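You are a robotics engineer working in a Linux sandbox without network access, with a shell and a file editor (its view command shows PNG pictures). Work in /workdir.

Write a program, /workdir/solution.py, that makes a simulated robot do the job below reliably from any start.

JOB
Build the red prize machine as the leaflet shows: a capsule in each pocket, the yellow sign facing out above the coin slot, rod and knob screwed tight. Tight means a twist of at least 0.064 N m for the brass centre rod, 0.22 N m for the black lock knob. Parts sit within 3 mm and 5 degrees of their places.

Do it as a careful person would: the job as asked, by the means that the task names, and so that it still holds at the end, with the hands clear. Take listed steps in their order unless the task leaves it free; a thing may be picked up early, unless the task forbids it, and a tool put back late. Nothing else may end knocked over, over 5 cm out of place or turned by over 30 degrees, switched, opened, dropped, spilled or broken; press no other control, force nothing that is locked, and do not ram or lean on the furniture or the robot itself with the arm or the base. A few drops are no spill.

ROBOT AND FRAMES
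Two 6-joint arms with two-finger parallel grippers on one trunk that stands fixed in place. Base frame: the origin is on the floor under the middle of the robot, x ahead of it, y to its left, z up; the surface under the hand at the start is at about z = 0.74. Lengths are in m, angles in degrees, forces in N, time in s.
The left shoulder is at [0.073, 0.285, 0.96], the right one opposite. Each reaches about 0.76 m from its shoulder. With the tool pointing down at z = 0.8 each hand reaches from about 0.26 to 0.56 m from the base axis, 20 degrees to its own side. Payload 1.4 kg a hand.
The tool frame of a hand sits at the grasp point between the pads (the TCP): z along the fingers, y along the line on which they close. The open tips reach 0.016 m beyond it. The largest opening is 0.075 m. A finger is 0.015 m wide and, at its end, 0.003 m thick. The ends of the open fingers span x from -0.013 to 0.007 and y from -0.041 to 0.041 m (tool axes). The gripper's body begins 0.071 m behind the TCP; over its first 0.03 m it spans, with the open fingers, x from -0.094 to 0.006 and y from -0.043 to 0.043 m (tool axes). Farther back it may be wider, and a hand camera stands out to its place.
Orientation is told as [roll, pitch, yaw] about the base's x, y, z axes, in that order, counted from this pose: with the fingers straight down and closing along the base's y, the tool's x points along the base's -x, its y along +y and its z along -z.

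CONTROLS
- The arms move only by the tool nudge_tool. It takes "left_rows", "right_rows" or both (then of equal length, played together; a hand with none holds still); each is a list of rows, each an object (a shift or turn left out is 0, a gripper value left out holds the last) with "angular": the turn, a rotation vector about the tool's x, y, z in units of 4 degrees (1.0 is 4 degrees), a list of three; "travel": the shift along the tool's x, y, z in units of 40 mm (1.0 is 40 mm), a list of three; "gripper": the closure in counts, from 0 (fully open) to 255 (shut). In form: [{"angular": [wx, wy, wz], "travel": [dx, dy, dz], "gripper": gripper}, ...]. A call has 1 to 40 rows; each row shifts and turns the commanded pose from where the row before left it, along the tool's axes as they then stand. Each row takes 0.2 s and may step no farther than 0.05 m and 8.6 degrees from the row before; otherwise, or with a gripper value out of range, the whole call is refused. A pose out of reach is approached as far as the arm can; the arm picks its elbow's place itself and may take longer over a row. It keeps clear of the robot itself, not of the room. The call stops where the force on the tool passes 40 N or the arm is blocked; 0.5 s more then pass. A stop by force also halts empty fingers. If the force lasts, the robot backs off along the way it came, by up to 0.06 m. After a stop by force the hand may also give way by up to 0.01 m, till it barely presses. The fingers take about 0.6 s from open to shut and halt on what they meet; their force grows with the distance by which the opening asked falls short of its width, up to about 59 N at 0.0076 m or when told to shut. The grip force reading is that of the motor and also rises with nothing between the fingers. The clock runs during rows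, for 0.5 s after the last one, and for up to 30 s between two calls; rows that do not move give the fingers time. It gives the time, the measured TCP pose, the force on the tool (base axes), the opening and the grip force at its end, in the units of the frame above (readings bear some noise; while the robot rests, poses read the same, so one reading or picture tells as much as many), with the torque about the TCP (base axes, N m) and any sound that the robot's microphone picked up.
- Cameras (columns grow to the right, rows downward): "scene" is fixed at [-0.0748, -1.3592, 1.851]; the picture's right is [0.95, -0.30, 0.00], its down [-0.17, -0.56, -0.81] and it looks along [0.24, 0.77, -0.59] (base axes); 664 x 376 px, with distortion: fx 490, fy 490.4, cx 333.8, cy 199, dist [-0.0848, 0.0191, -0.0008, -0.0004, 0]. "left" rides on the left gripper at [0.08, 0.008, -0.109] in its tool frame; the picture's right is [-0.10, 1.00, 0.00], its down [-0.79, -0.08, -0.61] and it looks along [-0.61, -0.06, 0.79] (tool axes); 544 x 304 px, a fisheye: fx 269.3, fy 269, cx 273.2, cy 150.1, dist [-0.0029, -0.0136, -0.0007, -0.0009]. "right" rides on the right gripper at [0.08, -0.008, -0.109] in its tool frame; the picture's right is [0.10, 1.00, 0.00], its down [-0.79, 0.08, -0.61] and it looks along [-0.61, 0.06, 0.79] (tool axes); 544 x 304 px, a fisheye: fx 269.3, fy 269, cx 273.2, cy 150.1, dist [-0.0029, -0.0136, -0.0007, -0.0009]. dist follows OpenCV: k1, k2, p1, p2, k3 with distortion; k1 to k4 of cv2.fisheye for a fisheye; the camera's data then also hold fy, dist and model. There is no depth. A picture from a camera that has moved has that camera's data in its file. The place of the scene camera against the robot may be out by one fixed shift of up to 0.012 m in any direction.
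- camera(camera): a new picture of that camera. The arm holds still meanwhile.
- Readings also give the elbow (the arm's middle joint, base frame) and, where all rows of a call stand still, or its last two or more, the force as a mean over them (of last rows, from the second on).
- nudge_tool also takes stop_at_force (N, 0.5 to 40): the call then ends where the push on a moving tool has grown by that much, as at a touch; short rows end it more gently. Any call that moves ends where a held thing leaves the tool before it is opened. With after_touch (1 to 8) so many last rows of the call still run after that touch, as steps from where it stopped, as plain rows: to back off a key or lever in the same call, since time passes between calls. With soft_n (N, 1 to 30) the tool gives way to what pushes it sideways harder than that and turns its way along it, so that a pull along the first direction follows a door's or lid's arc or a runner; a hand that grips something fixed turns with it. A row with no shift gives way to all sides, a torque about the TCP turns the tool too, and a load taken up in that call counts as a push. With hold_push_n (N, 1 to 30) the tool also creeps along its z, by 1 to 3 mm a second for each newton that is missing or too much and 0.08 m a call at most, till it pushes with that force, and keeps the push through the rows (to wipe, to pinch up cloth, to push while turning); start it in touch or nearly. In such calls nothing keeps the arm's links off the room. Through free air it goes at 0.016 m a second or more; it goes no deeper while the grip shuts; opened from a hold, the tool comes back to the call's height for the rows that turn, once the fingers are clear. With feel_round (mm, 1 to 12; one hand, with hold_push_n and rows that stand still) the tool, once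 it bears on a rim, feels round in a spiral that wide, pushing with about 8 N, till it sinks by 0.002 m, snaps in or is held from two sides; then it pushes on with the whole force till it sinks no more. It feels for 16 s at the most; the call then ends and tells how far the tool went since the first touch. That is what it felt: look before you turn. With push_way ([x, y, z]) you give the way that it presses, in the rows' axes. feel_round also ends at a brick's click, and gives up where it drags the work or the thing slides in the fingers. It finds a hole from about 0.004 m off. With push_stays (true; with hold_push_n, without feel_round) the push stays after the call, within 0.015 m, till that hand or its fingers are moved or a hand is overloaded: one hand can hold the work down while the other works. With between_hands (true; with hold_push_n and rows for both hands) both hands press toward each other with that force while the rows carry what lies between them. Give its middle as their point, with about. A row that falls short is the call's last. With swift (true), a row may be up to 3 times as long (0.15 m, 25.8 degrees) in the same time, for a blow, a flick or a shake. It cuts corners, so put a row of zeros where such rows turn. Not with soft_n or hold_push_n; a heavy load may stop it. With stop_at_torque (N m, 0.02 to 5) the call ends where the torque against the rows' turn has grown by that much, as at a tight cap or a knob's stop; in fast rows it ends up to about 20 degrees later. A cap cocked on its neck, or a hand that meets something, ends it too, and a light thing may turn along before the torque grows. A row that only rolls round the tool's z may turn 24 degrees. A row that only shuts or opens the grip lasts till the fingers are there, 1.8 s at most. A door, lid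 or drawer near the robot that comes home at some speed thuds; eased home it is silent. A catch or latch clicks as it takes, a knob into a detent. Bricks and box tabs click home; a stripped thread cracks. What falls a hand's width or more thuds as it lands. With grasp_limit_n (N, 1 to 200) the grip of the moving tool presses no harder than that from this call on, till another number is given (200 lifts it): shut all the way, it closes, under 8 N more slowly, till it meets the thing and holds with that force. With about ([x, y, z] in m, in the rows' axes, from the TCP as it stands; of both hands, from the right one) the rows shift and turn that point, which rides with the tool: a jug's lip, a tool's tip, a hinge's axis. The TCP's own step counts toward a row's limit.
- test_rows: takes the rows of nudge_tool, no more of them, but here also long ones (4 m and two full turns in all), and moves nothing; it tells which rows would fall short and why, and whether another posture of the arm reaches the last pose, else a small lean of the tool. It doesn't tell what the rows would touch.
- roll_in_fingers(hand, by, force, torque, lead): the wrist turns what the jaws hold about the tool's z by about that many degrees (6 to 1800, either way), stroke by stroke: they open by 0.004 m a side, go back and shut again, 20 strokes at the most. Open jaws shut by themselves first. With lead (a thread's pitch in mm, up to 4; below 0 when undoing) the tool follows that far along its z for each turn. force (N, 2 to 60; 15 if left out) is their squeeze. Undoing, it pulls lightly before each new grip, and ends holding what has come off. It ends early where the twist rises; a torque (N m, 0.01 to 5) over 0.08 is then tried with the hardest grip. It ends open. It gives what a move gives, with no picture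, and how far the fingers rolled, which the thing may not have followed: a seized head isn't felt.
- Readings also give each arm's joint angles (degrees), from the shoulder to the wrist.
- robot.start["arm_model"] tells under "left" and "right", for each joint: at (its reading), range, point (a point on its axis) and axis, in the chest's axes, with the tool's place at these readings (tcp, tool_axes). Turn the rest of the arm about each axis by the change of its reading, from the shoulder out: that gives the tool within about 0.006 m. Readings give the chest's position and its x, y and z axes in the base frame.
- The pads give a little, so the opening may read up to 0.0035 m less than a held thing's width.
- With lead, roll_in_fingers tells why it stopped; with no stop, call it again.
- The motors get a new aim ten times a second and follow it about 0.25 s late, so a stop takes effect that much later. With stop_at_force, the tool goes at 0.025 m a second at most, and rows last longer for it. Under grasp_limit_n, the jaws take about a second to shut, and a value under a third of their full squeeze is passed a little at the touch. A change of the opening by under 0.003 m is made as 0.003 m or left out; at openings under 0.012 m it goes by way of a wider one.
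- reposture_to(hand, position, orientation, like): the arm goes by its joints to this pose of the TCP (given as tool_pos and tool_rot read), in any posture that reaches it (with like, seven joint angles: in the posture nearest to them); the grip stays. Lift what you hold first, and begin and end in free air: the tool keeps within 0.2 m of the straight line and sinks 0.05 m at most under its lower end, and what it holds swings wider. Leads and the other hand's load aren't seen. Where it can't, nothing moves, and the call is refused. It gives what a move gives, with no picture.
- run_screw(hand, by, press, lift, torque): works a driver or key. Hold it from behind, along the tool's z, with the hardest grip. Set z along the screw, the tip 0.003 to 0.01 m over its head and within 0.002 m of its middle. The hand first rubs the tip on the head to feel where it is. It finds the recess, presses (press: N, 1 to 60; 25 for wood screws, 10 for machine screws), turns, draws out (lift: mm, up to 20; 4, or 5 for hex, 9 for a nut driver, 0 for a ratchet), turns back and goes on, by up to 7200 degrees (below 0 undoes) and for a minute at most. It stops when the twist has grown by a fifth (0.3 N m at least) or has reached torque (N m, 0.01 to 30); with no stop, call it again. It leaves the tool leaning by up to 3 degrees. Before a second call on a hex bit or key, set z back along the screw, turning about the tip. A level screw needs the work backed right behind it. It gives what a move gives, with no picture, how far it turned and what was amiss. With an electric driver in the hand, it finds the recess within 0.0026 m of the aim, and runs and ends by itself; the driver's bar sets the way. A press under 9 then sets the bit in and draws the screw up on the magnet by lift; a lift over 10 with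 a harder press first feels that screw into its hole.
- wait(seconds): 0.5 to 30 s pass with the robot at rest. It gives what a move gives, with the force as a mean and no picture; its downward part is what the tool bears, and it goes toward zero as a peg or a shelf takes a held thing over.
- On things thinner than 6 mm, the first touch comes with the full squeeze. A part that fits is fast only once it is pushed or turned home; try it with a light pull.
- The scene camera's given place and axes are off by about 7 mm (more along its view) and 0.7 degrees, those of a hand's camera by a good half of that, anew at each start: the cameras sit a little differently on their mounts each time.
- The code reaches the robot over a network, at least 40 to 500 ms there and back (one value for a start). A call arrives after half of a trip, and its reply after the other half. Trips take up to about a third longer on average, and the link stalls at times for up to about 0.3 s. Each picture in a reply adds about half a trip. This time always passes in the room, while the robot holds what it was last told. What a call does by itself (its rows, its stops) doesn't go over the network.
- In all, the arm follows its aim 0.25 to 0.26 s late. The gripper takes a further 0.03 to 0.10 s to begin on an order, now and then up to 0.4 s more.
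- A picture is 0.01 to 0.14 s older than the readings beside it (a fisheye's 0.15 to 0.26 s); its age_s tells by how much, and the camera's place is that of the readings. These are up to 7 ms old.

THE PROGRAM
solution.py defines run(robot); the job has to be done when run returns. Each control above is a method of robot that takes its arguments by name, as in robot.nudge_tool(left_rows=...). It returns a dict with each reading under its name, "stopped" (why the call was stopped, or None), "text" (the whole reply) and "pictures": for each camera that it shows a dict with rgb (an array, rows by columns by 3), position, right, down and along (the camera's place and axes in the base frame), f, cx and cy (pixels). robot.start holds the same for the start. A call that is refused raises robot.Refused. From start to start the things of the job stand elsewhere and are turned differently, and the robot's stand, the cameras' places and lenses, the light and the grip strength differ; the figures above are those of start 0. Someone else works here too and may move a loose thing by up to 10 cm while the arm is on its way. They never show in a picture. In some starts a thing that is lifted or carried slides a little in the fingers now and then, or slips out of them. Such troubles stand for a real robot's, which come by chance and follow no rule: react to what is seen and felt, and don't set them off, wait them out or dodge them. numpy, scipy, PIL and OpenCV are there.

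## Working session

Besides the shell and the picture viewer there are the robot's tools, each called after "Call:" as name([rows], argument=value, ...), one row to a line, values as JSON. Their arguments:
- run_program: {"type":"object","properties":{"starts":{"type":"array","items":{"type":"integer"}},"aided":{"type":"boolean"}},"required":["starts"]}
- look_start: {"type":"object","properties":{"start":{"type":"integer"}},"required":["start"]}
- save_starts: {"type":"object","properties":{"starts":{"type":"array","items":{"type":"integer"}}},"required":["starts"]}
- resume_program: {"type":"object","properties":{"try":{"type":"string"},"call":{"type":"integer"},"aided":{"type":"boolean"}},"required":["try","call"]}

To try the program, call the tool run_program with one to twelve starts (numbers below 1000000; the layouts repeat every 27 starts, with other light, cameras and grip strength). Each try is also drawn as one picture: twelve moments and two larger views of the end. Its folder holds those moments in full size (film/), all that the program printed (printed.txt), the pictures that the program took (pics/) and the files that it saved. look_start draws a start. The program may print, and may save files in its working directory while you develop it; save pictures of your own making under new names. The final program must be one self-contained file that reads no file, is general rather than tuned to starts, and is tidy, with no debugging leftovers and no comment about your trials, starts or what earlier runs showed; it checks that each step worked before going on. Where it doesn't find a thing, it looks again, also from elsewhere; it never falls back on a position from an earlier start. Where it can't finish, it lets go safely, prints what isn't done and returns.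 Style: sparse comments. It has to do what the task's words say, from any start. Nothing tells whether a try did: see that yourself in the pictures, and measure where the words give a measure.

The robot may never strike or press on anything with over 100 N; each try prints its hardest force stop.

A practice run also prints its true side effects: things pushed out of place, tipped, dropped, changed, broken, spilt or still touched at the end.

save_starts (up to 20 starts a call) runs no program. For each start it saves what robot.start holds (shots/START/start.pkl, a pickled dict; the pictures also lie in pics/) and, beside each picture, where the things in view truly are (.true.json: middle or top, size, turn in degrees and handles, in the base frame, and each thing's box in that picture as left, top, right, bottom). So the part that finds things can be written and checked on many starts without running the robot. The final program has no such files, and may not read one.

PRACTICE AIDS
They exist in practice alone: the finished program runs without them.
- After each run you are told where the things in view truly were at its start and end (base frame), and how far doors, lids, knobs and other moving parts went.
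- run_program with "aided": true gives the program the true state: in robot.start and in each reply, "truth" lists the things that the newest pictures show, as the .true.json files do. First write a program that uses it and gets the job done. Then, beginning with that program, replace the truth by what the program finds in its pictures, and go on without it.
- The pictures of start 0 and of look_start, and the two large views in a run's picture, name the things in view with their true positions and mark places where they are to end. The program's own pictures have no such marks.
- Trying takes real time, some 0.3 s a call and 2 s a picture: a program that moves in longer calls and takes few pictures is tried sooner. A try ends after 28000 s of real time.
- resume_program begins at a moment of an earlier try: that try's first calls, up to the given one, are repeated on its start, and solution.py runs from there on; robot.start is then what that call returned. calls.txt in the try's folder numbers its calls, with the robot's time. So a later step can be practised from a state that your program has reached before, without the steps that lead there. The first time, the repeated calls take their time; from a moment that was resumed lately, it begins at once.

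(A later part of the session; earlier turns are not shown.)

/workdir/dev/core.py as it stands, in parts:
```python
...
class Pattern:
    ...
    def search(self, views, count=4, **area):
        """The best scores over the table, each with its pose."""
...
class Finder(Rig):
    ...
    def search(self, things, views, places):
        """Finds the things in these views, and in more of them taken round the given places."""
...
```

```bash
cd /workdir && grep -v " low \| tug \| stroke " runs/026_start0/log.txt | cut -c1-150 | awk 'NR<24 || NR>128'; echo; grep -c . runs/026_start0/log.txt; tail -n 22 runs/026_start5/log.txt | cut -c1-170
```

```text
#52 spot 0.76 lid 0.87/150 0.89/231 0.93/243 0.93/258
#52 spot 0.77 wheel 0.96/287 0.96/286 0.95/268 0.96/281
#52 spot 0.83 knob 0.87/92 0.86/87 0.82/84 0.88/75
#52 spot 0.83 capsule tray 0.72/267 0.71/246 0.76/245 0.80/308
#52 spot 0.97 post rack 0.76/416 0.88/407 0.74/443 0.73/397
#52 spot 1.26 pane rack 0.71/448 0.74/386 0.72/363 0.72/368
#52 front [ 0.   -2.45 -6.61  1.78]
#52 drag base right tilt 10: 8 of 8
#54 confirm base 0.87/180 err 0.0 0.0 0.0 tilt 0
#57 confirm base 0.86/149 err 0.0 0.0 0.0 tilt 0
#80 base base 0.97/231 err 0.0 -0.0 0.0 tilt 0
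#80 drag base right tilt 10: 5 of 5
#82 confirm base 0.88/178 err 0.0 0.0 0.0 tilt 0
#85 confirm base 0.84/146 err 0.0 0.0 0.0 tilt 0
#107 base base 0.97/213 err -0.0 -0.0 0.0 tilt 0
[ck prepare call 121 t=269 cpu=28]
#123 confirm wheel 0.90/223 err 3.2 -1.7 0.0 tilt 0
#123 fetch wheel left tilt 20
#126 confirm wheel 0.88/244 err 2.4 -0.7 0.0 tilt 0
#139 hover wheel 0.80/185 0.89/197 -1.8 1.4 16.9 0.4 0.9 -0.3 err 0.8 0.6 0.1 tilt 1
#143 hover wheel 0.83/191 0.88/195 -0.1 0.3 13.9 -0.1 -0.1 -0.1 err 0.9 0.2 0.1 tilt 0
#150 inspect wheel 0.84/223 0.92/242 -0.0 -0.1 -0.4 -0.3 0.2 -0.3 err 0.5 -0.1 0.4 tilt 0
[ck wheel call 150 t=329 cpu=29]
#732 inspect pane 0.90/71 0.89/64 -0.9 -0.9 -0.7 -0.8 0.4 0.2 err 1.7 -1.3 0.7 tilt 0
#735 confirm pane 0.92/90 err -2.1 -2.7 -0.0 tilt 3
#735 fetch pane right tilt 20
#739 confirm pane 0.90/92 err 1.2 -1.7 0.0 tilt 3
#748 hover pane 0.68/40 0.80/64 3.2 0.5 106.3 -0.1 -0.5 0.3 err -0.1 -0.5 -0.3 tilt 1
#752 hover pane 0.66/38 0.75/60 0.8 -0.6 103.2 -0.3 -0.2 -0.2 err -0.0 -0.6 0.8 tilt 0
#757 hover pane 0.67/39 0.80/64 0.1 0.2 104.1 -0.1 0.1 0.1 err 0.4 -1.1 -0.1 tilt 1
#770 inspect pane 0.89/81 0.82/69 0.4 -1.1 -0.6 -1.1 0.0 0.3 err 0.9 -0.9 0.6 tilt 0
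#773 confirm sign pane 0.84/138 err 0.2 -6.5 0.0 tilt 4
#773 fetch sign pane right tilt 30
#777 confirm sign pane 0.87/88 err -2.2 -4.3 0.0 tilt 4
#787 hover sign pane 0.79/46 0.58/42 10.9 -1.6 102.7 -0.6 -2.9 -0.1 err -3.2 -1.1 1.4 tilt 2
#792 hover sign pane 0.78/45 0.51/38 1.0 -0.7 103.7 -0.1 -0.3 -0.1 err -3.5 -1.4 1.3 tilt 2
#796 hover sign pane 0.79/45 0.54/40 -0.2 -0.2 104.9 -0.1 -0.0 0.1 err -3.6 -0.8 1.1 tilt 3
#802 hover sign pane 0.84/49 0.62/46 5.3 -1.3 105.9 0.2 -1.4 0.7 err -7.9 -1.5 1.1 tilt 3
#807 hover sign pane 0.84/48 0.58/43 0.7 0.4 102.8 0.0 -0.5 0.3 err -8.0 -1.2 1.2 tilt 4
#810 hover sign pane 0.81/46 0.58/43 0.1 0.0 103.6 -0.1 -0.1 0.1 err -7.7 -0.8 1.4 tilt 5
#817 hover sign pane 0.82/46 0.49/35 -0.5 -1.4 106.5 -0.2 0.7 -0.3 err -8.0 -1.5 1.5 tilt 5
#822 hover sign pane 0.81/46 0.42/31 -0.4 0.3 103.3 0.2 -0.2 0.4 err -8.2 -1.8 1.7 tilt 4
#829 hover sign pane 0.78/44 0.66/46 0.6 -2.1 105.1 -0.8 0.2 -0.9 err -8.6 -1.3 1.9 tilt 5
#832 hover sign pane 0.83/47 0.62/46 -0.9 -0.2 103.5 0.2 0.2 0.9 err -8.1 -1.3 2.5 tilt 5
#838 hover sign pane 0.80/45 0.55/40 0.2 -0.6 104.2 -0.1 0.2 -0.4 err -8.3 -1.3 1.8 tilt 5
#842 hover sign pane 0.86/49 0.62/45 0.1 -0.1 103.5 0.0 0.2 0.5 err -8.1 -1.5 1.5 tilt 5
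#849 hover sign pane 0.85/48 0.63/46 -0.2 -1.0 107.7 0.4 0.1 0.5 err -8.5 -1.1 1.3 tilt 5
#852 hover sign pane 0.80/44 0.55/39 0.4 -1.4 103.6 -0.5 -0.4 -0.2 err -9.7 -1.5 2.4 tilt 5
#855 hover sign pane 0.81/46 0.60/43 -0.5 1.1 104.3 0.4 0.3 0.6 err -9.3 -1.3 1.7 tilt 5
#858 hover sign pane 0.84/47 0.49/35 0.4 -0.4 104.4 -0.3 -0.1 -0.0 err -8.9 -1.5 1.6 tilt 5
#865 hover sign pane 0.82/43 0.55/39 1.7 3.8 106.9 1.0 -0.4 0.5 err -9.7 -1.7 1.1 tilt 5
#871 hover sign pane 0.78/41 0.67/48 -0.0 -0.6 104.6 -0.2 -0.1 0.0 err -10.4 -1.1 1.4 tilt 6
#878 hover sign pane 0.77/43 0.62/45 -2.5 -2.7 106.5 0.3 1.3 0.1 err -9.2 -1.7 1.5 tilt 6
#882 hover sign pane 0.81/46 0.57/40 -0.2 -0.8 103.5 -0.1 0.1 -0.1 err -9.5 -2.1 1.5 tilt 5
#886 hover sign pane 0.81/45 0.55/40 0.8 0.7 104.9 0.3 -0.1 0.3 err -10.0 -1.3 2.1 tilt 5
#889 hover sign pane 0.82/46 0.62/44 0.6 0.6 103.7 0.3 -0.2 0.4 err -9.8 -1.2 2.3 tilt 5
#896 hover sign pane 0.80/44 0.61/43 2.9 1.4 107.2 0.1 0.2 -0.2 err -9.5 -1.1 1.8 tilt 5
#901 hover sign pane 0.78/44 0.52/38 0.9 -0.3 103.3 -0.2 -0.3 -0.1 err -10.2 -1.5 2.7 tilt 5
#907 hover sign pane 0.82/45 0.63/46 0.1 -0.1 103.7 -0.2 -0.1 -0.1 err -10.6 -1.6 2.3 tilt 6
#914 hover sign pane 0.72/41 0.56/41 -1.3 0.8 105.2 0.1 -0.1 0.1 err -10.2 -1.2 2.8 tilt 6
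#920 hover sign pane 0.78/43 0.59/44 -1.1 0.3 103.8 0.0 0.3 -0.2 err -9.8 -1.9 3.2 tilt 6
#923 hover sign pane 0.81/46 0.60/45 -0.8 0.4 104.1 0.0 0.1 0.0 err -10.0 -0.9 2.9 tilt 6
#926 hover sign pane 0.78/44 0.60/45 0.1 -0.0 104.7 -0.0 -0.3 -0.1 err -9.5 -1.5 3.3 tilt 6
#933 hover sign pane 0.79/44 0.53/39 2.0 -1.0 108.2 0.7 0.5 0.4 err -10.1 -1.1 2.8 tilt 6
#936 hover sign pane 0.76/42 0.57/41 -0.5 -0.5 104.6 -0.3 0.2 -0.1 err -11.2 -1.3 2.4 tilt 6
#939 hover sign pane 0.78/42 0.58/43 -0.3 0.0 104.1 -0.1 -0.0 0.1 err -11.2 -1.6 1.9 tilt 6
#944 trouble the sign pane does not go in
#957 confirm sign pane 0.31/43
#961 spot 0.53 pane rack 0.49/156 0.50/149
#961 spot 0.53 pane rack 0.44/127 0.53/78
#961 spot 0.35 pane rack 0.33/88 0.41/100
#961 spot 0.33 pane rack 0.54/122 0.42/121
#965 spot 0.39 pane rack 0.40/137 0.45/151 0.47/153 0.56/192
#965 spot 0.30 pane rack 0.29/89 0.36/102 0.34/97 0.40/99
#965 spot 0.28 pane rack 0.56/157 0.47/138 0.44/96 0.56/148
#965 spot 0.27 pane rack 0.37/129 0.39/137 0.45/131 0.51/135
#979 spot 0.36 pane rack 0.57/158 0.49/144 0.51/110 0.34/97 err -9.4 12.9 12.0 tilt 90
#979 spot 0.36 pane rack 0.24/14 0.02/1 0.03/1 0.11/4
#979 trouble the pane rack is not to be seen
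#981 confirm sign pane 0.33/58
#985 spot 0.39 pane rack 0.52/167 0.54/165 err -6.8 12.5 12.0 tilt 90
#985 spot 0.39 pane rack 0.53/186 0.55/190
#985 spot 0.35 pane rack 0.25/16 0.39/17
#985 spot 0.34 pane rack 0.43/131 0.40/129
#989 spot 0.38 pane rack 0.53/146 0.52/168 0.54/164 0.52/161
#989 spot 0.36 pane rack 0.13/3 0.06/2 0.44/42
#989 spot 0.36 pane rack 0.53/176 0.54/188 0.54/189 0.57/202
#1003 spot 0.38 pane rack 0.53/147 0.52/167 0.54/164 0.52/161
#1003 spot 0.33 pane rack 0.55/192 0.55/194 0.57/202 0.52/174
#1005 confirm sign pane 0.46/69
#1009 spot 0.43 pane rack 0.36/123 0.34/117
#1009 spot 0.41 pane rack 0.40/116 0.44/141
#1009 spot 0.35 pane rack 0.33/32 0.43/48
#1009 spot 0.34 pane rack 0.48/136 0.46/159 err -12.7 2.7 12.0 tilt 90
#1013 spot 0.38 pane rack 0.43/124 0.58/129 0.43/141 0.56/90
#1013 spot 0.31 pane rack 0.33/116 0.33/113 0.42/117 0.32/110
#1013 spot 0.28 pane rack 0.55/159 0.59/204 0.49/160 0.67/123 err -8.9 12.6 12.0 tilt 90
#1015 confirm sign pane 0.29/37
#1019 spot 0.49 pane rack 0.48/157 0.47/162
#1019 spot 0.48 pane rack 0.66/142 0.53/146 err -8.3 10.0 12.0 tilt 90
#1021 confirm sign pane 0.17/29
#1025 spot 0.46 pane rack 0.44/139 0.46/152
#1025 spot 0.29 pane rack 0.16/48 0.15/47
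#1025 spot 0.28 pane rack 0.48/161 0.41/133
#1025 spot 0.27 pane rack 0.33/89 0.26/74
#1029 spot 0.43 pane rack 0.50/141 0.51/149 0.49/143 0.60/102
#1029 spot 0.31 pane rack 0.40/131 0.47/146 0.51/153 0.49/144
#1043 spot 0.37 pane rack 0.49/164 0.45/142 0.49/164 0.49/161
#1043 spot 0.31 pane rack 0.41/91
#1043 trouble the pane rack is not to be seen
Traceback (most recent call last):
  File "solution.py", line 1888, in mount
    arm, seat = self.fetch(part, seats, 1.8 if torque else 0.0)
                ~~~~~~~~~~^^^^^^^^^^^^^^^^^^^^^^^^^^^^^^^^^^^^^
  File "solution.py", line 1511, in fetch
    self.locate(choice[0], part)
    ~~~~~~~~~~~^^^^^^^^^^^^^^^^^
  File "solution.py", line 1448, in locate
    self.search([thing], [], [thing.pos[:2]] * 2)
    ~~~~~~~~~~~^^^^^^^^^^^^^^^^^^^^^^^^^^^^^^^^^^
  File "solution.py", line 1305, in search
    raise Trouble(f"the {things[0].name} is not to be seen")
<run_path>.Trouble: the pane rack is not to be seen

371
#814 hover post 0.83/68 0.84/66 2.1 0.6 26.3 0.3 -0.6 0.9 err 1.0 1.0 1.0 tilt 1
#820 hover post 0.85/68 0.88/71 -1.0 1.7 28.5 0.5 0.6 1.2 err 0.5 0.1 0.8 tilt 1
#821 low 19.5 0.7 0.6 21.0 0.1 -0.0 0.9
#822 low 10.5 0.5 0.1 11.9 0.1 -0.2 0.9
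#823 low -3.0 -0.3 -0.1 0.1 0.1 -0.1 1.0
#828 inspect post 0.88/98 0.91/83 -0.1 0.1 0.1 0.1 -0.4 0.2 err 0.1 0.0 0.2 tilt 0
[ck posts call 828 t=2043 cpu=76]
#828 drag pane rack right tilt 50: 1 of 6
#830 confirm sign pane 0.84/98 err -1.7 6.3 -0.0 tilt 3
Traceback (most recent call last):
  File "solution.py", line 1052, in travel
    corners = self.room.route(arm, goal)
  File "solution.py", line 930, in route
    if self.passable(arm, *ends, wanted):
       ~~~~~~~~~~~~~^^^^^^^^^^^^^^^^^^^^
  File "solution.py", line 916, in passable
    way = self.between(arm, a, b)[1:-1]
          ~~~~~~~~~~~~^^^^^^^^^^^
  File "solution.py", line 908, in between
    return np.linspace(a, b, 2 + int(self.effort(a, b) / step))
                                 ~~~^^^^^^^^^^^^^^^^^^^^^^^^^^
ValueError: cannot convert float NaN to integer
```

```bash
cd /workdir && python3 - <<'E'
import cv2,numpy as np
a=[cv2.imread(f'runs/026_start0/f{n:04d}_hover.jpg') for n in (787,810)]
cv2.imwrite('/tmp/a.png',cv2.resize(np.vstack(a),None,fx=.88,fy=.88,interpolation=cv2.INTER_AREA))
E
sed -n '/#52 drag/,/ck prepare/p' runs/026_start0/log.txt | cut -c1-120 | head -48; grep -v " low \| tug \| stroke \|spot" runs/026_start0/log.txt | cut -c1-120 | awk 'NR>=19 && NR<124' | grep -v confirm | awk '{$1="";print}' | cut -c2- | paste - - | column -t -s$'\t' | cut -c1-200
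```

```text
#52 drag base right tilt 10: 8 of 8
#54 confirm base 0.87/180 err 0.0 0.0 0.0 tilt 0
#57 confirm base 0.86/149 err 0.0 0.0 0.0 tilt 0
#61 tug [-2.25 -0.92 -0.44 -0.15 -0.07 -0.33] 0.9 1.7 -0.5 0.3 -0.2 -2.1
#62 tug [-4.26 -0.92 -1.03  0.17 -0.56 -1.02] 1.0 1.0 -0.7 0.3 -0.3 -4.1
#63 tug [-3.09 -0.2  -0.4  -0.09  0.11 -1.01] 4.4 2.9 -0.2 0.7 -0.9 0.1
#64 tug [-3.66 -0.85 -0.83  0.26 -0.34 -0.9 ] 4.3 3.1 -0.2 0.7 -1.1 0.7
#65 tug [-3.85  0.19 -0.79 -0.02 -0.19 -0.89] 3.5 6.2 -0.4 1.1 -1.0 0.4
#66 tug [-3.95  2.17 -0.91 -0.13 -0.15 -0.79] 3.0 9.3 -0.5 1.6 -1.0 1.1
#67 tug [-3.78  4.49 -0.79 -0.26 -0.07 -0.67] 2.4 8.2 -0.7 1.3 -0.9 1.0
#68 tug [-4.64  7.11 -1.17 -0.25 -0.38 -0.7 ] 3.5 10.2 -0.8 1.5 -1.5 0.5
#69 tug [-6.54  8.18 -1.67  0.11 -0.73 -0.58] 4.9 9.4 -1.0 1.4 -1.8 1.2
#70 tug [-8.04  9.28 -1.6   0.1  -0.65 -0.48] 5.7 9.2 -0.8 1.5 -1.9 1.0
#71 tug [-9.52 10.01 -1.76  0.19 -0.68 -0.39] 6.5 8.9 -1.0 1.5 -2.0 0.9
#72 tug [-9.68  9.55 -2.53  0.49 -0.55 -0.36] 12.0 9.0 -1.9 2.2 -2.6 0.3
#73 tug [-9.43  9.57 -2.37  0.38 -0.44 -0.27] 12.0 9.2 -1.8 2.2 -2.6 0.3
#74 tug [-9.13  9.94 -2.37  0.29 -0.43 -0.2 ] 11.9 9.3 -1.9 2.1 -2.6 0.3
#75 tug [-9.19  9.87 -2.46  0.4  -0.52 -0.12] 11.9 9.1 -1.9 2.1 -2.6 0.3
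#80 base base 0.97/231 err 0.0 -0.0 0.0 tilt 0
#80 drag base right tilt 10: 5 of 5
#82 confirm base 0.88/178 err 0.0 0.0 0.0 tilt 0
#85 confirm base 0.84/146 err 0.0 0.0 0.0 tilt 0
#90 tug [ 0.96  2.26  0.34 -0.22 -0.04 -0.44] -0.1 -0.6 0.4 -0.2 -0.0 -2.6
#91 tug [ 1.6   3.78  0.69 -0.38  0.24 -1.01] 0.1 -0.9 0.6 -0.2 0.1 -3.5
#92 tug [ 2.72  3.97  1.   -0.2   0.32 -0.97] -0.5 -3.0 1.1 -0.6 0.2 0.2
#93 tug [ 3.29  3.58  1.33 -0.08  0.25 -0.91] -2.1 -3.9 1.6 -0.7 0.6 0.2
#94 tug [ 5.06  3.77  1.63 -0.26  0.61 -0.82] -3.4 -4.9 1.3 -0.8 1.1 0.5
#95 tug [ 6.23  3.23  2.1  -0.11  0.59 -0.72] -6.4 -6.4 1.9 -1.0 1.8 0.6
#96 tug [ 6.51  1.99  1.98  0.07  0.37 -0.62] -6.7 -6.2 2.1 -0.9 1.8 0.6
#97 tug [ 7.92  1.89  2.19 -0.2   0.67 -0.52] -6.8 -5.9 1.9 -0.9 1.9 0.6
#98 tug [ 8.85  1.7   2.1  -0.18  0.56 -0.43] -7.3 -5.9 1.8 -1.0 1.9 0.6
#99 tug [ 2.17 -4.17  1.36  1.18 -1.08 -0.62] -14.2 -9.7 1.7 -1.4 3.1 -0.8
#100 tug [-0.51 -5.99  2.26  0.29 -0.05 -0.64] -13.3 -5.6 2.2 -0.8 3.1 0.2
#101 tug [-2.35 -7.07  2.1   0.18  0.17 -0.55] -13.7 -4.0 1.7 -0.5 3.2 0.9
#102 tug [-3.96 -7.6   2.16  0.09  0.24 -0.42] -13.8 -2.7 1.9 -0.3 3.2 1.3
#107 base base 0.97/213 err -0.0 -0.0 0.0 tilt 0
[ck prepare call 121 t=269 cpu=28]bash: column: command not found
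```

View /tmp/a.png

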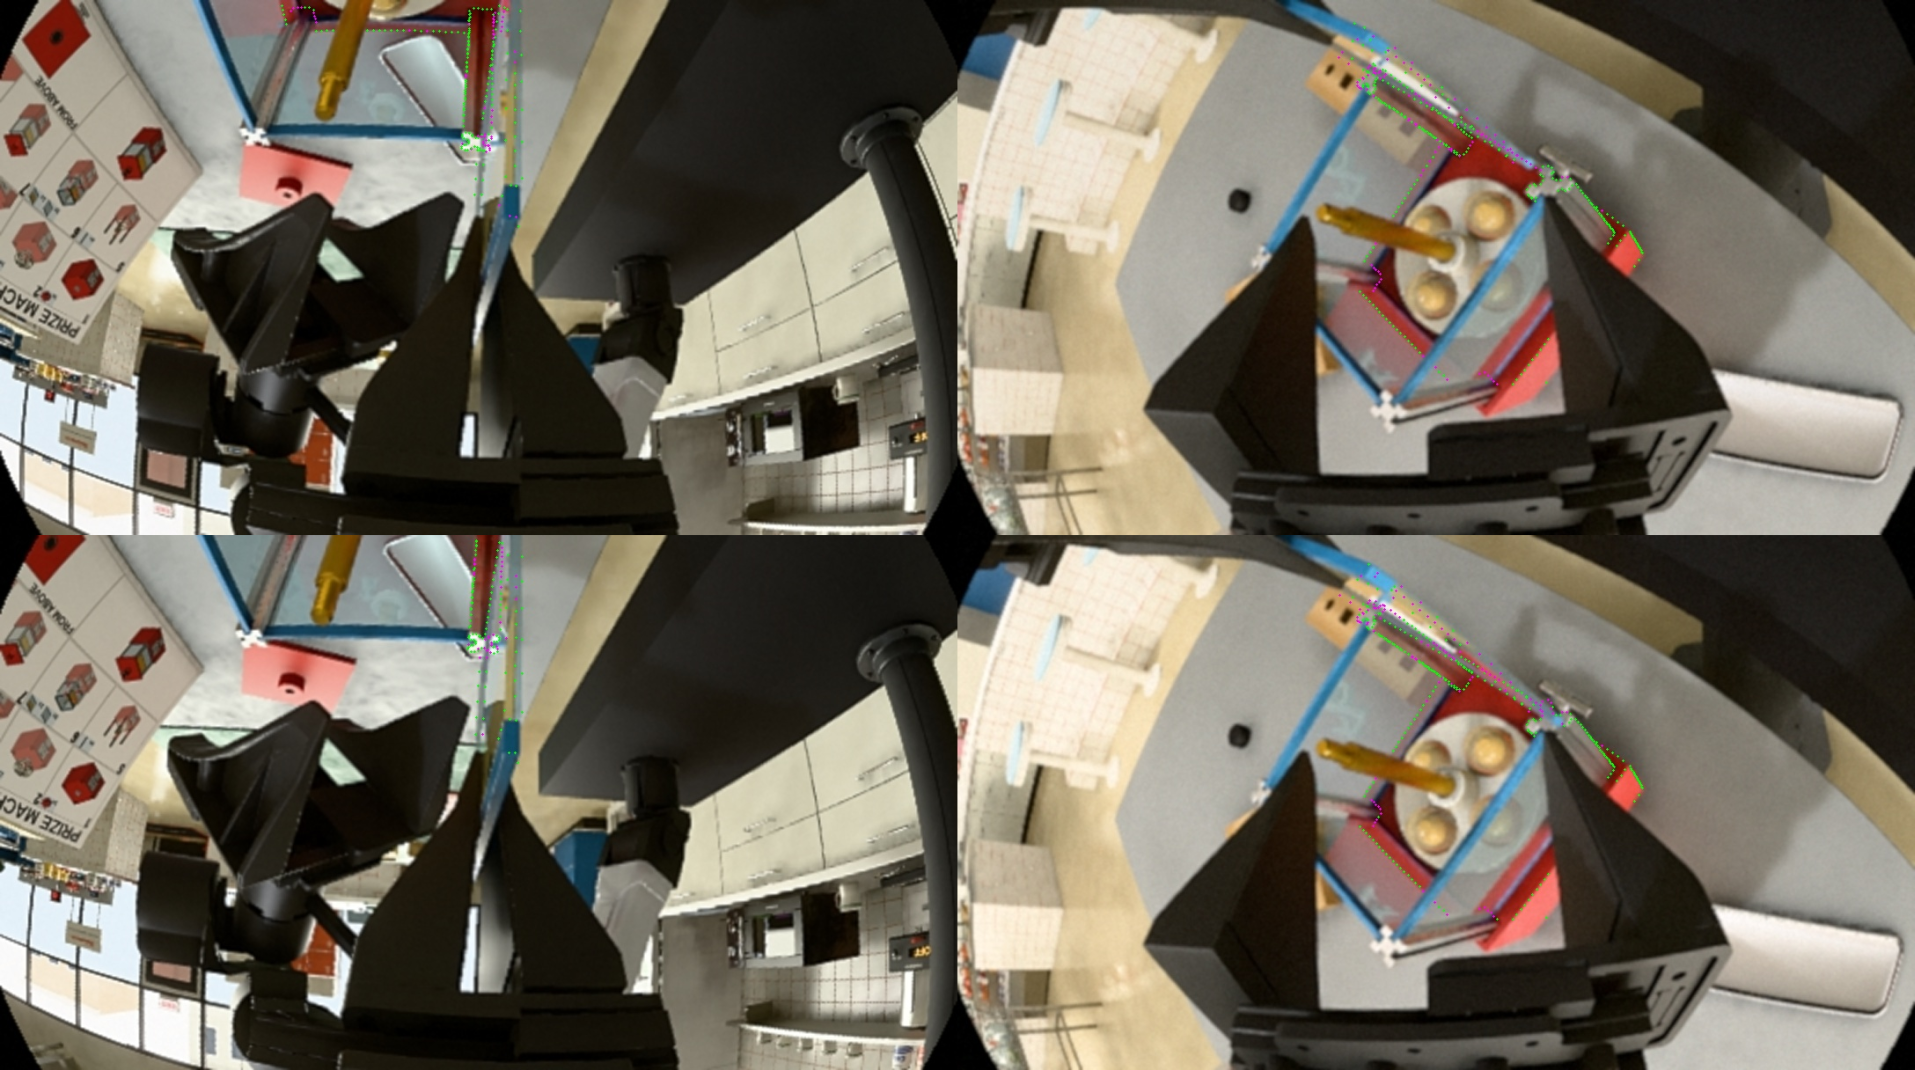

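```bash
cd /workdir && cat > dev/sumlog.py <<'E'
import sys,re
# one line per part: last hover errors, pecks, inspect
for f in sys.argv[1:]:
    print('==',f); cur=None; out=[]
    def flush():
        global cur
        if cur: print('%-26s hov%-2d low%-2d str%-2d first[%s] last[%s] insp[%s]'%(cur['t'],cur['h'],cur['l'],cur['s'],cur.get('f',''),cur.get('e',''),cur.get('i','')))
        cur=None
    for l in open(f):
        l=l.rstrip(); w=l.split()
        if not w: continue
        if ' fetch ' in l and l[0]=='#': flush(); cur=dict(t=l.replace(' fetch','').replace('tilt ','').replace('right','R').replace('left','L'),h=0,l=0,s=0)
        elif cur and ' hover ' in l:
            cur['h']+=1; m=re.search(r'((?:\S+/\d+ ?)+)(.*?)(err.*)?$',l)
            cur.setdefault('f',' '.join(m.group(2).split()[:3])); cur['e']=' '.join(x.split('/')[0] for x in m.group(1).split())+' '+(m.group(3) or '').replace('tilt ','t').replace('err ','e')
        elif cur and ' low ' in l: cur['l']+=1
        elif cur and ' stroke ' in l: cur['s']+=1
        elif cur and ' inspect ' in l:
            m=re.search(r'((?:\S+/\d+ ?)+)(.*?)(err.*)?$',l); cur['i']=' '.join(x.split('/')[0] for x in m.group(1).split())+' z'+(m.group(2).split()+['']*3)[2]+' '+(m.group(3) or '').replace('tilt ','t').replace('err ','e')
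        elif l.startswith('[ck') or ' confirm ' in l or ' spot ' in l or ' tug ' in l or ' front ' in l or ' base base' in l or 'torque grew' in l: pass
        else: flush(); print(l[:150])
    flush()
E
python3 dev/sumlog.py runs/026_start0/log.txt | head -22; python3 dev/sumlog.py runs/026_start5/log.txt | head -22; grep " stroke " runs/026_start5/log.txt | cut -d' ' -f1,3,4,8 | tr '\n' ';'
```

```text
== runs/026_start0/log.txt
#52 drag base right tilt 10: 8 of 8
#80 drag base right tilt 10: 5 of 5
#123 wheel L 20            hov2  low2  str0  first[-1.8 1.4 16.9] last[0.83 0.88 e0.9 0.2 0.1 t0] insp[0.84 0.92 z-0.4 e0.5 -0.1 0.4 t0]
#153 capsule L 10          hov2  low2  str0  first[-0.5 -0.7 26.5] last[0.63 0.46 e1.3 0.5 -0.6 t1] insp[0.86 0.88 z-0.0 e0.7 0.0 -0.5 t0]
#180 capsule L 10          hov3  low2  str0  first[1.8 3.1 26.6] last[0.61 0.75 e1.0 -0.1 0.1 t3] insp[0.50 0.59 z-0.0 e0.3 0.5 -0.5 t0]
#211 capsule L 20          hov4  low3  str0  first[0.8 2.3 25.7] last[0.53 0.57 e1.0 -0.6 -0.5 t2] insp[0.73 0.74 z-0.0 e1.3 0.2 -0.5 t0]
#253 capsule L 20          hov4  low2  str0  first[4.2 5.1 27.6] last[0.48 0.83 e1.6 0.3 -0.4 t1] insp[0.78 0.78 z-0.0 e1.3 -0.3 -0.5 t0]
#292 rod R 20              hov2  low3  str13 first[-0.5 -2.5 37.9] last[0.84 0.88 e-1.1 1.2 -0.5 t1] insp[0.77 0.83 z-1.1 e0.9 0.5 1.6 t0]
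#393 post R 20             hov3  low3  str0  first[1.5 0.3 35.3] last[0.81 0.73 e-0.1 -0.5 0.0 t1] insp[0.88 0.83 z-0.1 e-0.2 -0.5 0.4 t0]
#428 post R 10             hov3  low3  str0  first[0.2 0.5 34.3] last[0.90 0.79 e0.1 -1.3 -0.0 t0] insp[0.88 0.76 z0.1 e0.3 -1.4 0.2 t0]
#460 post R 10             hov2  low3  str0  first[-0.3 2.3 35.1] last[0.86 0.62 e0.2 -0.9 -0.6 t0] insp[0.85 0.69 z0.4 e0.6 -0.3 -0.1 t0]
#488 post R 20             hov2  low3  str0  first[1.3 1.3 33.9] last[0.86 0.86 e0.4 -0.8 -0.1 t0] insp[0.92 0.68 z0.3 e0.3 -1.3 -0.0 t0]
#517 pane R 50             hov7  low11 str0  first[4.4 2.2 105.1] last[0.77 0.58 e-2.7 -1.4 -0.1 t2] insp[0.78 0.83 z-0.1 e0.8 -2.2 0.1 t0]
#581 pane R 40             hov25 low26 str0  first[-2.5 1.3 101.8] last[0.73 0.56 e-1.2 -2.6 2.6 t1] insp[0.90 0.89 z-0.7 e1.7 -1.3 0.7 t0]
#735 pane R 20             hov3  low8  str0  first[3.2 0.5 106.3] last[0.67 0.80 e0.4 -1.1 -0.1 t1] insp[0.89 0.82 z-0.6 e0.9 -0.9 0.6 t0]
#773 sign pane R 30        hov32 low29 str0  first[10.9 -1.6 102.7] last[0.78 0.58 e-11.2 -1.6 1.9 t6] insp[]
#944 trouble the sign pane does not go in
#950 low 22.8 -1.7 2.4 28.7 0.5 0.3 0.0
#951 low 6.8 -1.9 3.5 19.5 0.8 0.6 -0.1
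#979 trouble the pane rack is not to be seen
#1043 trouble the pane rack is not to be seen
== runs/026_start5/log.txt
#52 wheel R 10             hov0  low4  str0  first[] last[] insp[]
#68 drag base right tilt 30: 14 of 14
#87 drag base right tilt 20: 13 of 13
#106 drag base right tilt 30: 14 of 14
#155 drag base right tilt 10: 2 of 2
#204 wheel R 10            hov3  low2  str0  first[-6.3 1.8 16.9] last[0.81 0.88 e-0.4 -0.3 0.2 t1] insp[0.85 0.92 z-0.4 e-0.0 0.2 0.4 t0]
#234 capsule L 20          hov3  low2  str0  first[-0.6 0.7 29.3] last[0.64 0.74 e0.1 0.6 -0.2 t2] insp[0.80 0.69 z-0.0 e0.3 -0.4 -0.5 t0]
#265 capsule L 10          hov4  low2  str0  first[0.2 -4.3 30.6] last[0.78 0.60 e0.6 -0.6 0.2 t2] insp[0.91 0.73 z-0.0 e-2.4 -1.6 -0.5 t0]
#305 capsule L 20          hov2  low2  str0  first[0.4 -1.2 25.7] last[0.45 0.78 e0.0 -1.1 -2.2 t0] insp[0.77 0.81 z-0.0 e0.0 0.4 -0.5 t0]
#336 capsule L 20          hov4  low2  str0  first[-0.6 6.4 29.2] last[0.46 0.83 e0.3 0.8 -0.4 t0] insp[0.63 0.65 z-0.0 e-0.3 0.6 -0.5 t0]
#377 rod R 20              hov4  low5  str13 first[-5.5 -3.0 35.0] last[0.89 0.92 e-0.7 -0.2 -1.5 t1] insp[0.83 0.82 z-0.2 e0.6 0.2 0.7 t0]
#497 post R 20             hov32 low26 str0  first[3.7 0.6 36.3] last[0.81 0.80 e1.7 0.1 1.6 t1] insp[0.79 0.86 z0.2 e0.1 -0.1 0.1 t0]
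#691 post R 10             hov3  low4  str0  first[-1.4 -3.2 37.8] last[0.92 0.71 e-0.4 -0.1 -0.4 t1] insp[0.93 0.73 z0.4 e0.3 0.7 -0.1 t0]
#729 post R 20             hov2  low3  str0  first[3.3 -2.2 36.1] last[0.82 0.83 e-0.2 -0.6 -0.0 t0] insp[0.81 0.82 z0.3 e-0.3 -0.7 0.0 t0]
#763 post R 20             hov8  low5  str0  first[6.0 -0.4 32.5] last[0.85 0.88 e0.5 0.1 0.8 t1] insp[0.88 0.91 z0.1 e0.1 0.0 0.2 t0]
#828 drag pane rack right tilt 50: 1 of 6
Traceback (most recent call last):
  File "solution.py", line 1052, in travel
    corners = self.room.route(arm, goal)
  File "solution.py", line 930, in route
    if self.passable(arm, *ends, wanted):
#425 319.2 11.0 0.0;#431 488.9 11.0 0.0;#436 658.6 11.0 0.0;#441 828.6 11.0 0.0;#446 998.2 11.0 0.0;#452 1167.9 11.3 0.0;#458 1337.5 11.0 0.0;#463 1507.1 11.3 0.0;#468 1676.9 11.0 0.0;#474 1846.6 11.3 0.0;#479 2016.1 11.0 0.0;#484 2159.7 11.0 0.0;#490 2165.1 11.3 0.0;
```

```bash
cd /workdir && ls && wc -l src/*.py dev/*.py && cat src/a_head.py src/b_kin.py
```

```text
dev
pics
runs
shots
solution.py
src
start0
tools_show.py
   104 src/a_head.py
   134 src/b_kin.py
   359 src/c_vis.py
   102 src/c_wfind.py
    79 src/d_parts.py
    50 src/d_robot.py
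   155 src/e_room.py
   260 src/f_rig.py
   123 src/g_find.py
   296 src/h_work.py
   199 src/i_move.py
    94 src/j_job.py
     6 dev/build.py
  1955 dev/core.py
   106 dev/devlib.py
    11 dev/e1.py
    35 dev/e2.py
    51 dev/e3.py
    28 dev/e4.py
    98 dev/exlib.py
    19 dev/f1.py
    26 dev/f2.py
     9 dev/f3.py
    12 dev/f4.py
    16 dev/g1.py
     9 dev/g2.py
     8 dev/g3.py
    32 dev/g4.py
    52 dev/kin0.py
    29 dev/lay.py
    17 dev/lm.py
    19 dev/m1.py
    32 dev/m2.py
    30 dev/m3.py
    31 dev/m4.py
    23 dev/m5.py
    11 dev/m6.py
    16 dev/me1.py
    22 dev/me2.py
    18 dev/me3.py
    18 dev/me4.py
    53 dev/meas.py
    15 dev/mont.py
    22 dev/sumlog.py
    11 dev/sv.py
    51 dev/t1.py
    18 dev/t2.py
    11 dev/t3.py
    94 dev/vis0.py
    25 dev/x1.py
    13 dev/x10.py
    26 dev/x11.py
    10 dev/x12.py
    24 dev/x13.py
    11 dev/x14.py
    13 dev/x15.py
     9 dev/x16.py
    41 dev/x2.py
    45 dev/x3.py
    40 dev/x4.py
    31 dev/x5.py
    19 dev/x6.py
    26 dev/x7.py
    21 dev/x8.py
    24 dev/x9.py
     4 dev/y1.py
  5351 total
"""Builds the prize machine: wheel, capsules, rod, posts, panes, lid, knob.

Each arm is calibrated from pictures of the base. Parts are found and followed by fitting
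their edges in the hand cameras' pictures, on the table, in the fingers and on the machine.
"""
import itertools
import math
import os

os.environ.setdefault("OPENBLAS_NUM_THREADS", "1")

import cv2
import numpy as np
from scipy.sparse import coo_matrix
from scipy.sparse.csgraph import dijkstra
from scipy.spatial.transform import Rotation

DEG = math.pi / 180
TABLE = 0.74
UP = np.array([0.0, 0.0, 1.0])
HANDS = ("left", "right")


class Trouble(Exception):
    """A step did not work."""


# ---------------------------------------------------------------- poses

def frame(rot=None, pos=(0, 0, 0)):
    T = np.eye(4)
    if rot is not None:
        T[:3, :3] = rot
    T[:3, 3] = pos
    return T


def inverse(T):
    return frame(T[:3, :3].T, -T[:3, :3].T @ T[:3, 3])


def apply(T, points):
    return np.asarray(points) @ T[:3, :3].T + T[:3, 3]


def rotation(vector):
    return cv2.Rodrigues(np.array(vector, float))[0]


def rotvec(rot):
    return Rotation.from_matrix(rot).as_rotvec()


def shift(x=0.0, y=0.0, z=0.0):
    return frame(pos=(x, y, z))


def yawed(angle, pos=(0, 0, 0)):
    return frame(rotation(UP * angle), pos)


def pitched(angle):
    return frame(rotation([0, angle, 0]))


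def nudged(T, twist, centre=None):
    """T shifted by twist[:3] and turned by twist[3:] about centre, in base axes."""
    centre = T[:3, 3] if centre is None else centre
    rot = rotation(twist[3:])
    return frame(rot, centre + twist[:3] - rot @ centre) @ T


def twist_between(A, B, centre=None):
    centre = A[:3, 3] if centre is None else centre
    D = B @ inverse(A)
    return np.r_[apply(D, centre) - centre, rotvec(D[:3, :3])]


def heading(T):
    return math.atan2(T[1, 0] - T[0, 1], T[0, 0] + T[1, 1])


def lean(T):
    return math.acos(min(1.0, max(-1.0, T[2, 2])))


def wrap(angle, period=2 * math.pi):
    return (angle + period / 2) % period - period / 2


def unit(v):
    return v / (np.linalg.norm(v, axis=-1, keepdims=True) + 1e-12)


def skew(v):
    return np.array([[0, -v[2], v[1]], [v[2], 0, -v[0]], [-v[1], v[0], 0]])


def spread(*sigmas):
    """One-sigma twists (columns) from shifts in mm and turns in degrees."""
    return np.diag(np.array(sigmas, float) * np.repeat([0.001, DEG], 3))


DOWN = frame(np.diag([-1.0, 1.0, -1.0]))


# ---------------------------------------------------------------- kinematics

UPPER_ARM, FOREARM, FOREARM_RISE, WRIST = 0.264, 0.245, 0.06, 0.074
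SHOULDER = np.array([0.02, 0.96])
TCP_FROM_WRIST = np.array([0.044, 0.0, 0.1663])
JOINT_RANGE = np.radians([[-148, 173], [-88, 118], [2, 175], [-88, 88], [2, 178], [-118, 118]])
STIFFNESS = np.array([80.0, 80.0, 80.0, 10.0, 10.0, 10.0])
STICKING = np.radians([0.2, 0.5, -0.6, 0.35, 0.3, 0.3])
CAL_MEAN = np.r_[np.zeros(6), np.radians([0.4, 0.5, 0.2]), np.zeros(11)]
CAL_SIGMA = np.r_[np.radians([1.0, 0.8, 1.2, 3, 3, 4, 0.5, 0.4, 0.3]), [0.003] * 3, [0.3 * DEG] * 3,
                  0.01, 0.007, 0.004, [0.4 * DEG] * 2]


def about(axis, angles):
    i, j = (axis + 1) % 3, (axis + 2) % 3
    rot = np.zeros(np.shape(angles) + (3, 3))
    rot[..., axis, axis] = 1
    rot[..., i, i] = rot[..., j, j] = np.cos(angles)
    rot[..., j, i] = np.sin(angles)
    rot[..., i, j] = -np.sin(angles)
    return rot


class Arm:
    """One arm. Joint angles are counted as on the right arm; cal holds how the readings err:
    six joint offsets, three sags, the camera's shift and turn, the arm's shift and lean."""

    def __init__(self, name):
        self.name = name
        self.side = 1 if name == "left" else -1
        self.foot = np.array([0.06, 0.3 * self.side, 0.0])
        self.range = JOINT_RANGE.copy()
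        if self.side > 0:
            self.range[0] = -self.range[0, ::-1]
        self.cal = CAL_MEAN.copy()
        self.mounts = []
        self.joints = self.aim = self.mount = self.held = self.grasp = self.source = None
        self.opening = 0.075
        self.force, self.lag = np.zeros(3), np.zeros(6)

    def chain(self, q):
        """The tool's pose, and the places of shoulder, elbow and both wrist joints."""
        swing = about(2, q[..., 0])
        out, pitch = swing[..., 0], q[..., 1] + q[..., 2]
        shoulder = self.foot + out * SHOULDER[0] + UP * SHOULDER[1]
        elbow = shoulder + (swing @ about(1, q[..., 1]))[..., 2] * UPPER_ARM
        bend = elbow + swing @ about(1, pitch - math.pi / 2) @ [FOREARM, 0, FOREARM_RISE]
        rot = swing @ about(1, pitch + q[..., 3] - math.pi)
        wrist = bend - rot[..., 2] * WRIST
        T = np.zeros(q.shape[:-1] + (4, 4))
        T[..., :3, :3] = rot @ about(0, math.pi / 2 - q[..., 4]) @ about(2, -q[..., 5]) @ DOWN[:3, :3]
        T[..., :3, 3] = wrist + T[..., :3, :3] @ TCP_FROM_WRIST
        T[..., 3, 3] = 1
        return T, np.stack([shoulder, elbow, bend, wrist], -2)

    def forward(self, q):
        return self.chain(q)[0]

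    def backward(self, T):
        """Joint angles for poses; NaN where the arm is too short."""
        wrist = T[..., :3, 3] - T[..., :3, :3] @ TCP_FROM_WRIST - self.foot
        swing = np.arctan2(wrist[..., 1], wrist[..., 0])
        rot = about(2, -swing) @ T[..., :3, :3] @ DOWN[:3, :3]
        sway = np.arcsin(np.clip(rot[..., 1, 2], -1, 1))
        pitch = np.arctan2(rot[..., 0, 2], rot[..., 2, 2])
        roll = np.arctan2(-rot[..., 1, 0], rot[..., 1, 1])
        r = np.hypot(wrist[..., 0], wrist[..., 1]) + WRIST * np.sin(pitch) - SHOULDER[0]
        z = wrist[..., 2] + WRIST * np.cos(pitch) - SHOULDER[1]
        fore, span = math.hypot(FOREARM, FOREARM_RISE), np.hypot(r, z)
        with np.errstate(invalid="ignore"):
            fold = np.arccos((span ** 2 - UPPER_ARM ** 2 - fore ** 2) / (2 * UPPER_ARM * fore))
        lift = np.arctan2(r, z) - np.arctan2(fore * np.sin(fold), UPPER_ARM + fore * np.cos(fold))
        elbow = fold + math.atan2(FOREARM_RISE, FOREARM)
        bend = wrap(pitch + math.pi - lift - elbow)
        return np.stack([swing, lift, elbow, bend, math.pi / 2 + sway, roll], -1)

    def error(self, q, cal=None):
        cal = self.cal if cal is None else cal
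        pitch = q[..., 1] + q[..., 2] + q[..., 3] - math.pi
        error = np.zeros(q.shape) + cal[:6]
        error[..., 1] += cal[6] * np.sin(q[..., 1])
        error[..., 3] -= cal[7] * np.sin(pitch)
        error[..., 4] += cal[8] * np.cos(q[..., 4])
        return error

    def stand(self, cal=None):
        cal = self.cal if cal is None else cal
        return nudged(np.eye(4), np.r_[cal[15:], 0], self.foot + UP * SHOULDER[1])

    def tool(self, q=None, cal=None):
        """Where the tool truly is at these readings."""
        q = self.joints if q is None else q
        return self.stand(cal) @ self.forward(q + self.error(q, cal))

    def solve(self, T):
        """The readings at which the tool truly is at T."""
        q = self.backward(inverse(self.stand()) @ T)
        return q - self.error(q - self.cal[:6])

    def margin(self, q):
        """Degrees to the nearest joint stop or to the stretched elbow; negative out of reach."""
        low = np.maximum(self.range[:, 0], [-9, -9, 24 * DEG, -9, -9, -9])
        return np.nan_to_num(np.minimum(q - low, self.range[:, 1] - q).min(-1) / DEG, nan=-90.0)

    def lens(self, cal=None):
        """The camera's pose in the tool frame."""
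        cal = self.cal if cal is None else cal
        return self.mount @ frame(rotation(cal[12:15]), cal[9:12])

    def note_mount(self, mount):
        self.mounts.append(twist_between(self.mount, mount) if self.mounts else np.zeros(6))
        step = self.mounts[-1] / len(self.mounts)
        self.mount = mount if self.mount is None else nudged(self.mount, step)

    def jacobian(self, q, centre):
        """The tool's twist about centre for a radian of each joint (columns)."""
        T = self.tool(q + 1e-5 * np.eye(7, 6))
        rates = (T[:6] @ inverse(T[6]) - np.eye(4)) / 1e-5
        return np.vstack([(rates @ np.r_[centre, 1])[:, :3].T, rates[:, 2, 1], rates[:, 0, 2], rates[:, 1, 0]])

    def play(self, q, centre):
        """One-sigma twists about centre by which the hand may lie off its calibrated pose."""
        turns = self.jacobian(q, centre) * np.radians([0.1, 0.08, 0.1, 0.25, 0.25, 0.3])
        return np.hstack([turns, spread(0.4, 0.4, 0.4, 0.05, 0.05, 0.05)])

    def strain(self, q, centre, force, torque=(0, 0, 0)):
        """How far beyond q the joints must aim for the tool to exert this at centre."""
        return self.jacobian(q, centre).T @ np.r_[force, torque] / STIFFNESS

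    def exerted(self, centre):
        """The force and torque that the tool exerts at centre, from how the joints trail their aim."""
        return np.linalg.solve(self.jacobian(self.joints, centre).T, STIFFNESS * (self.aim - self.lag - self.joints))
```

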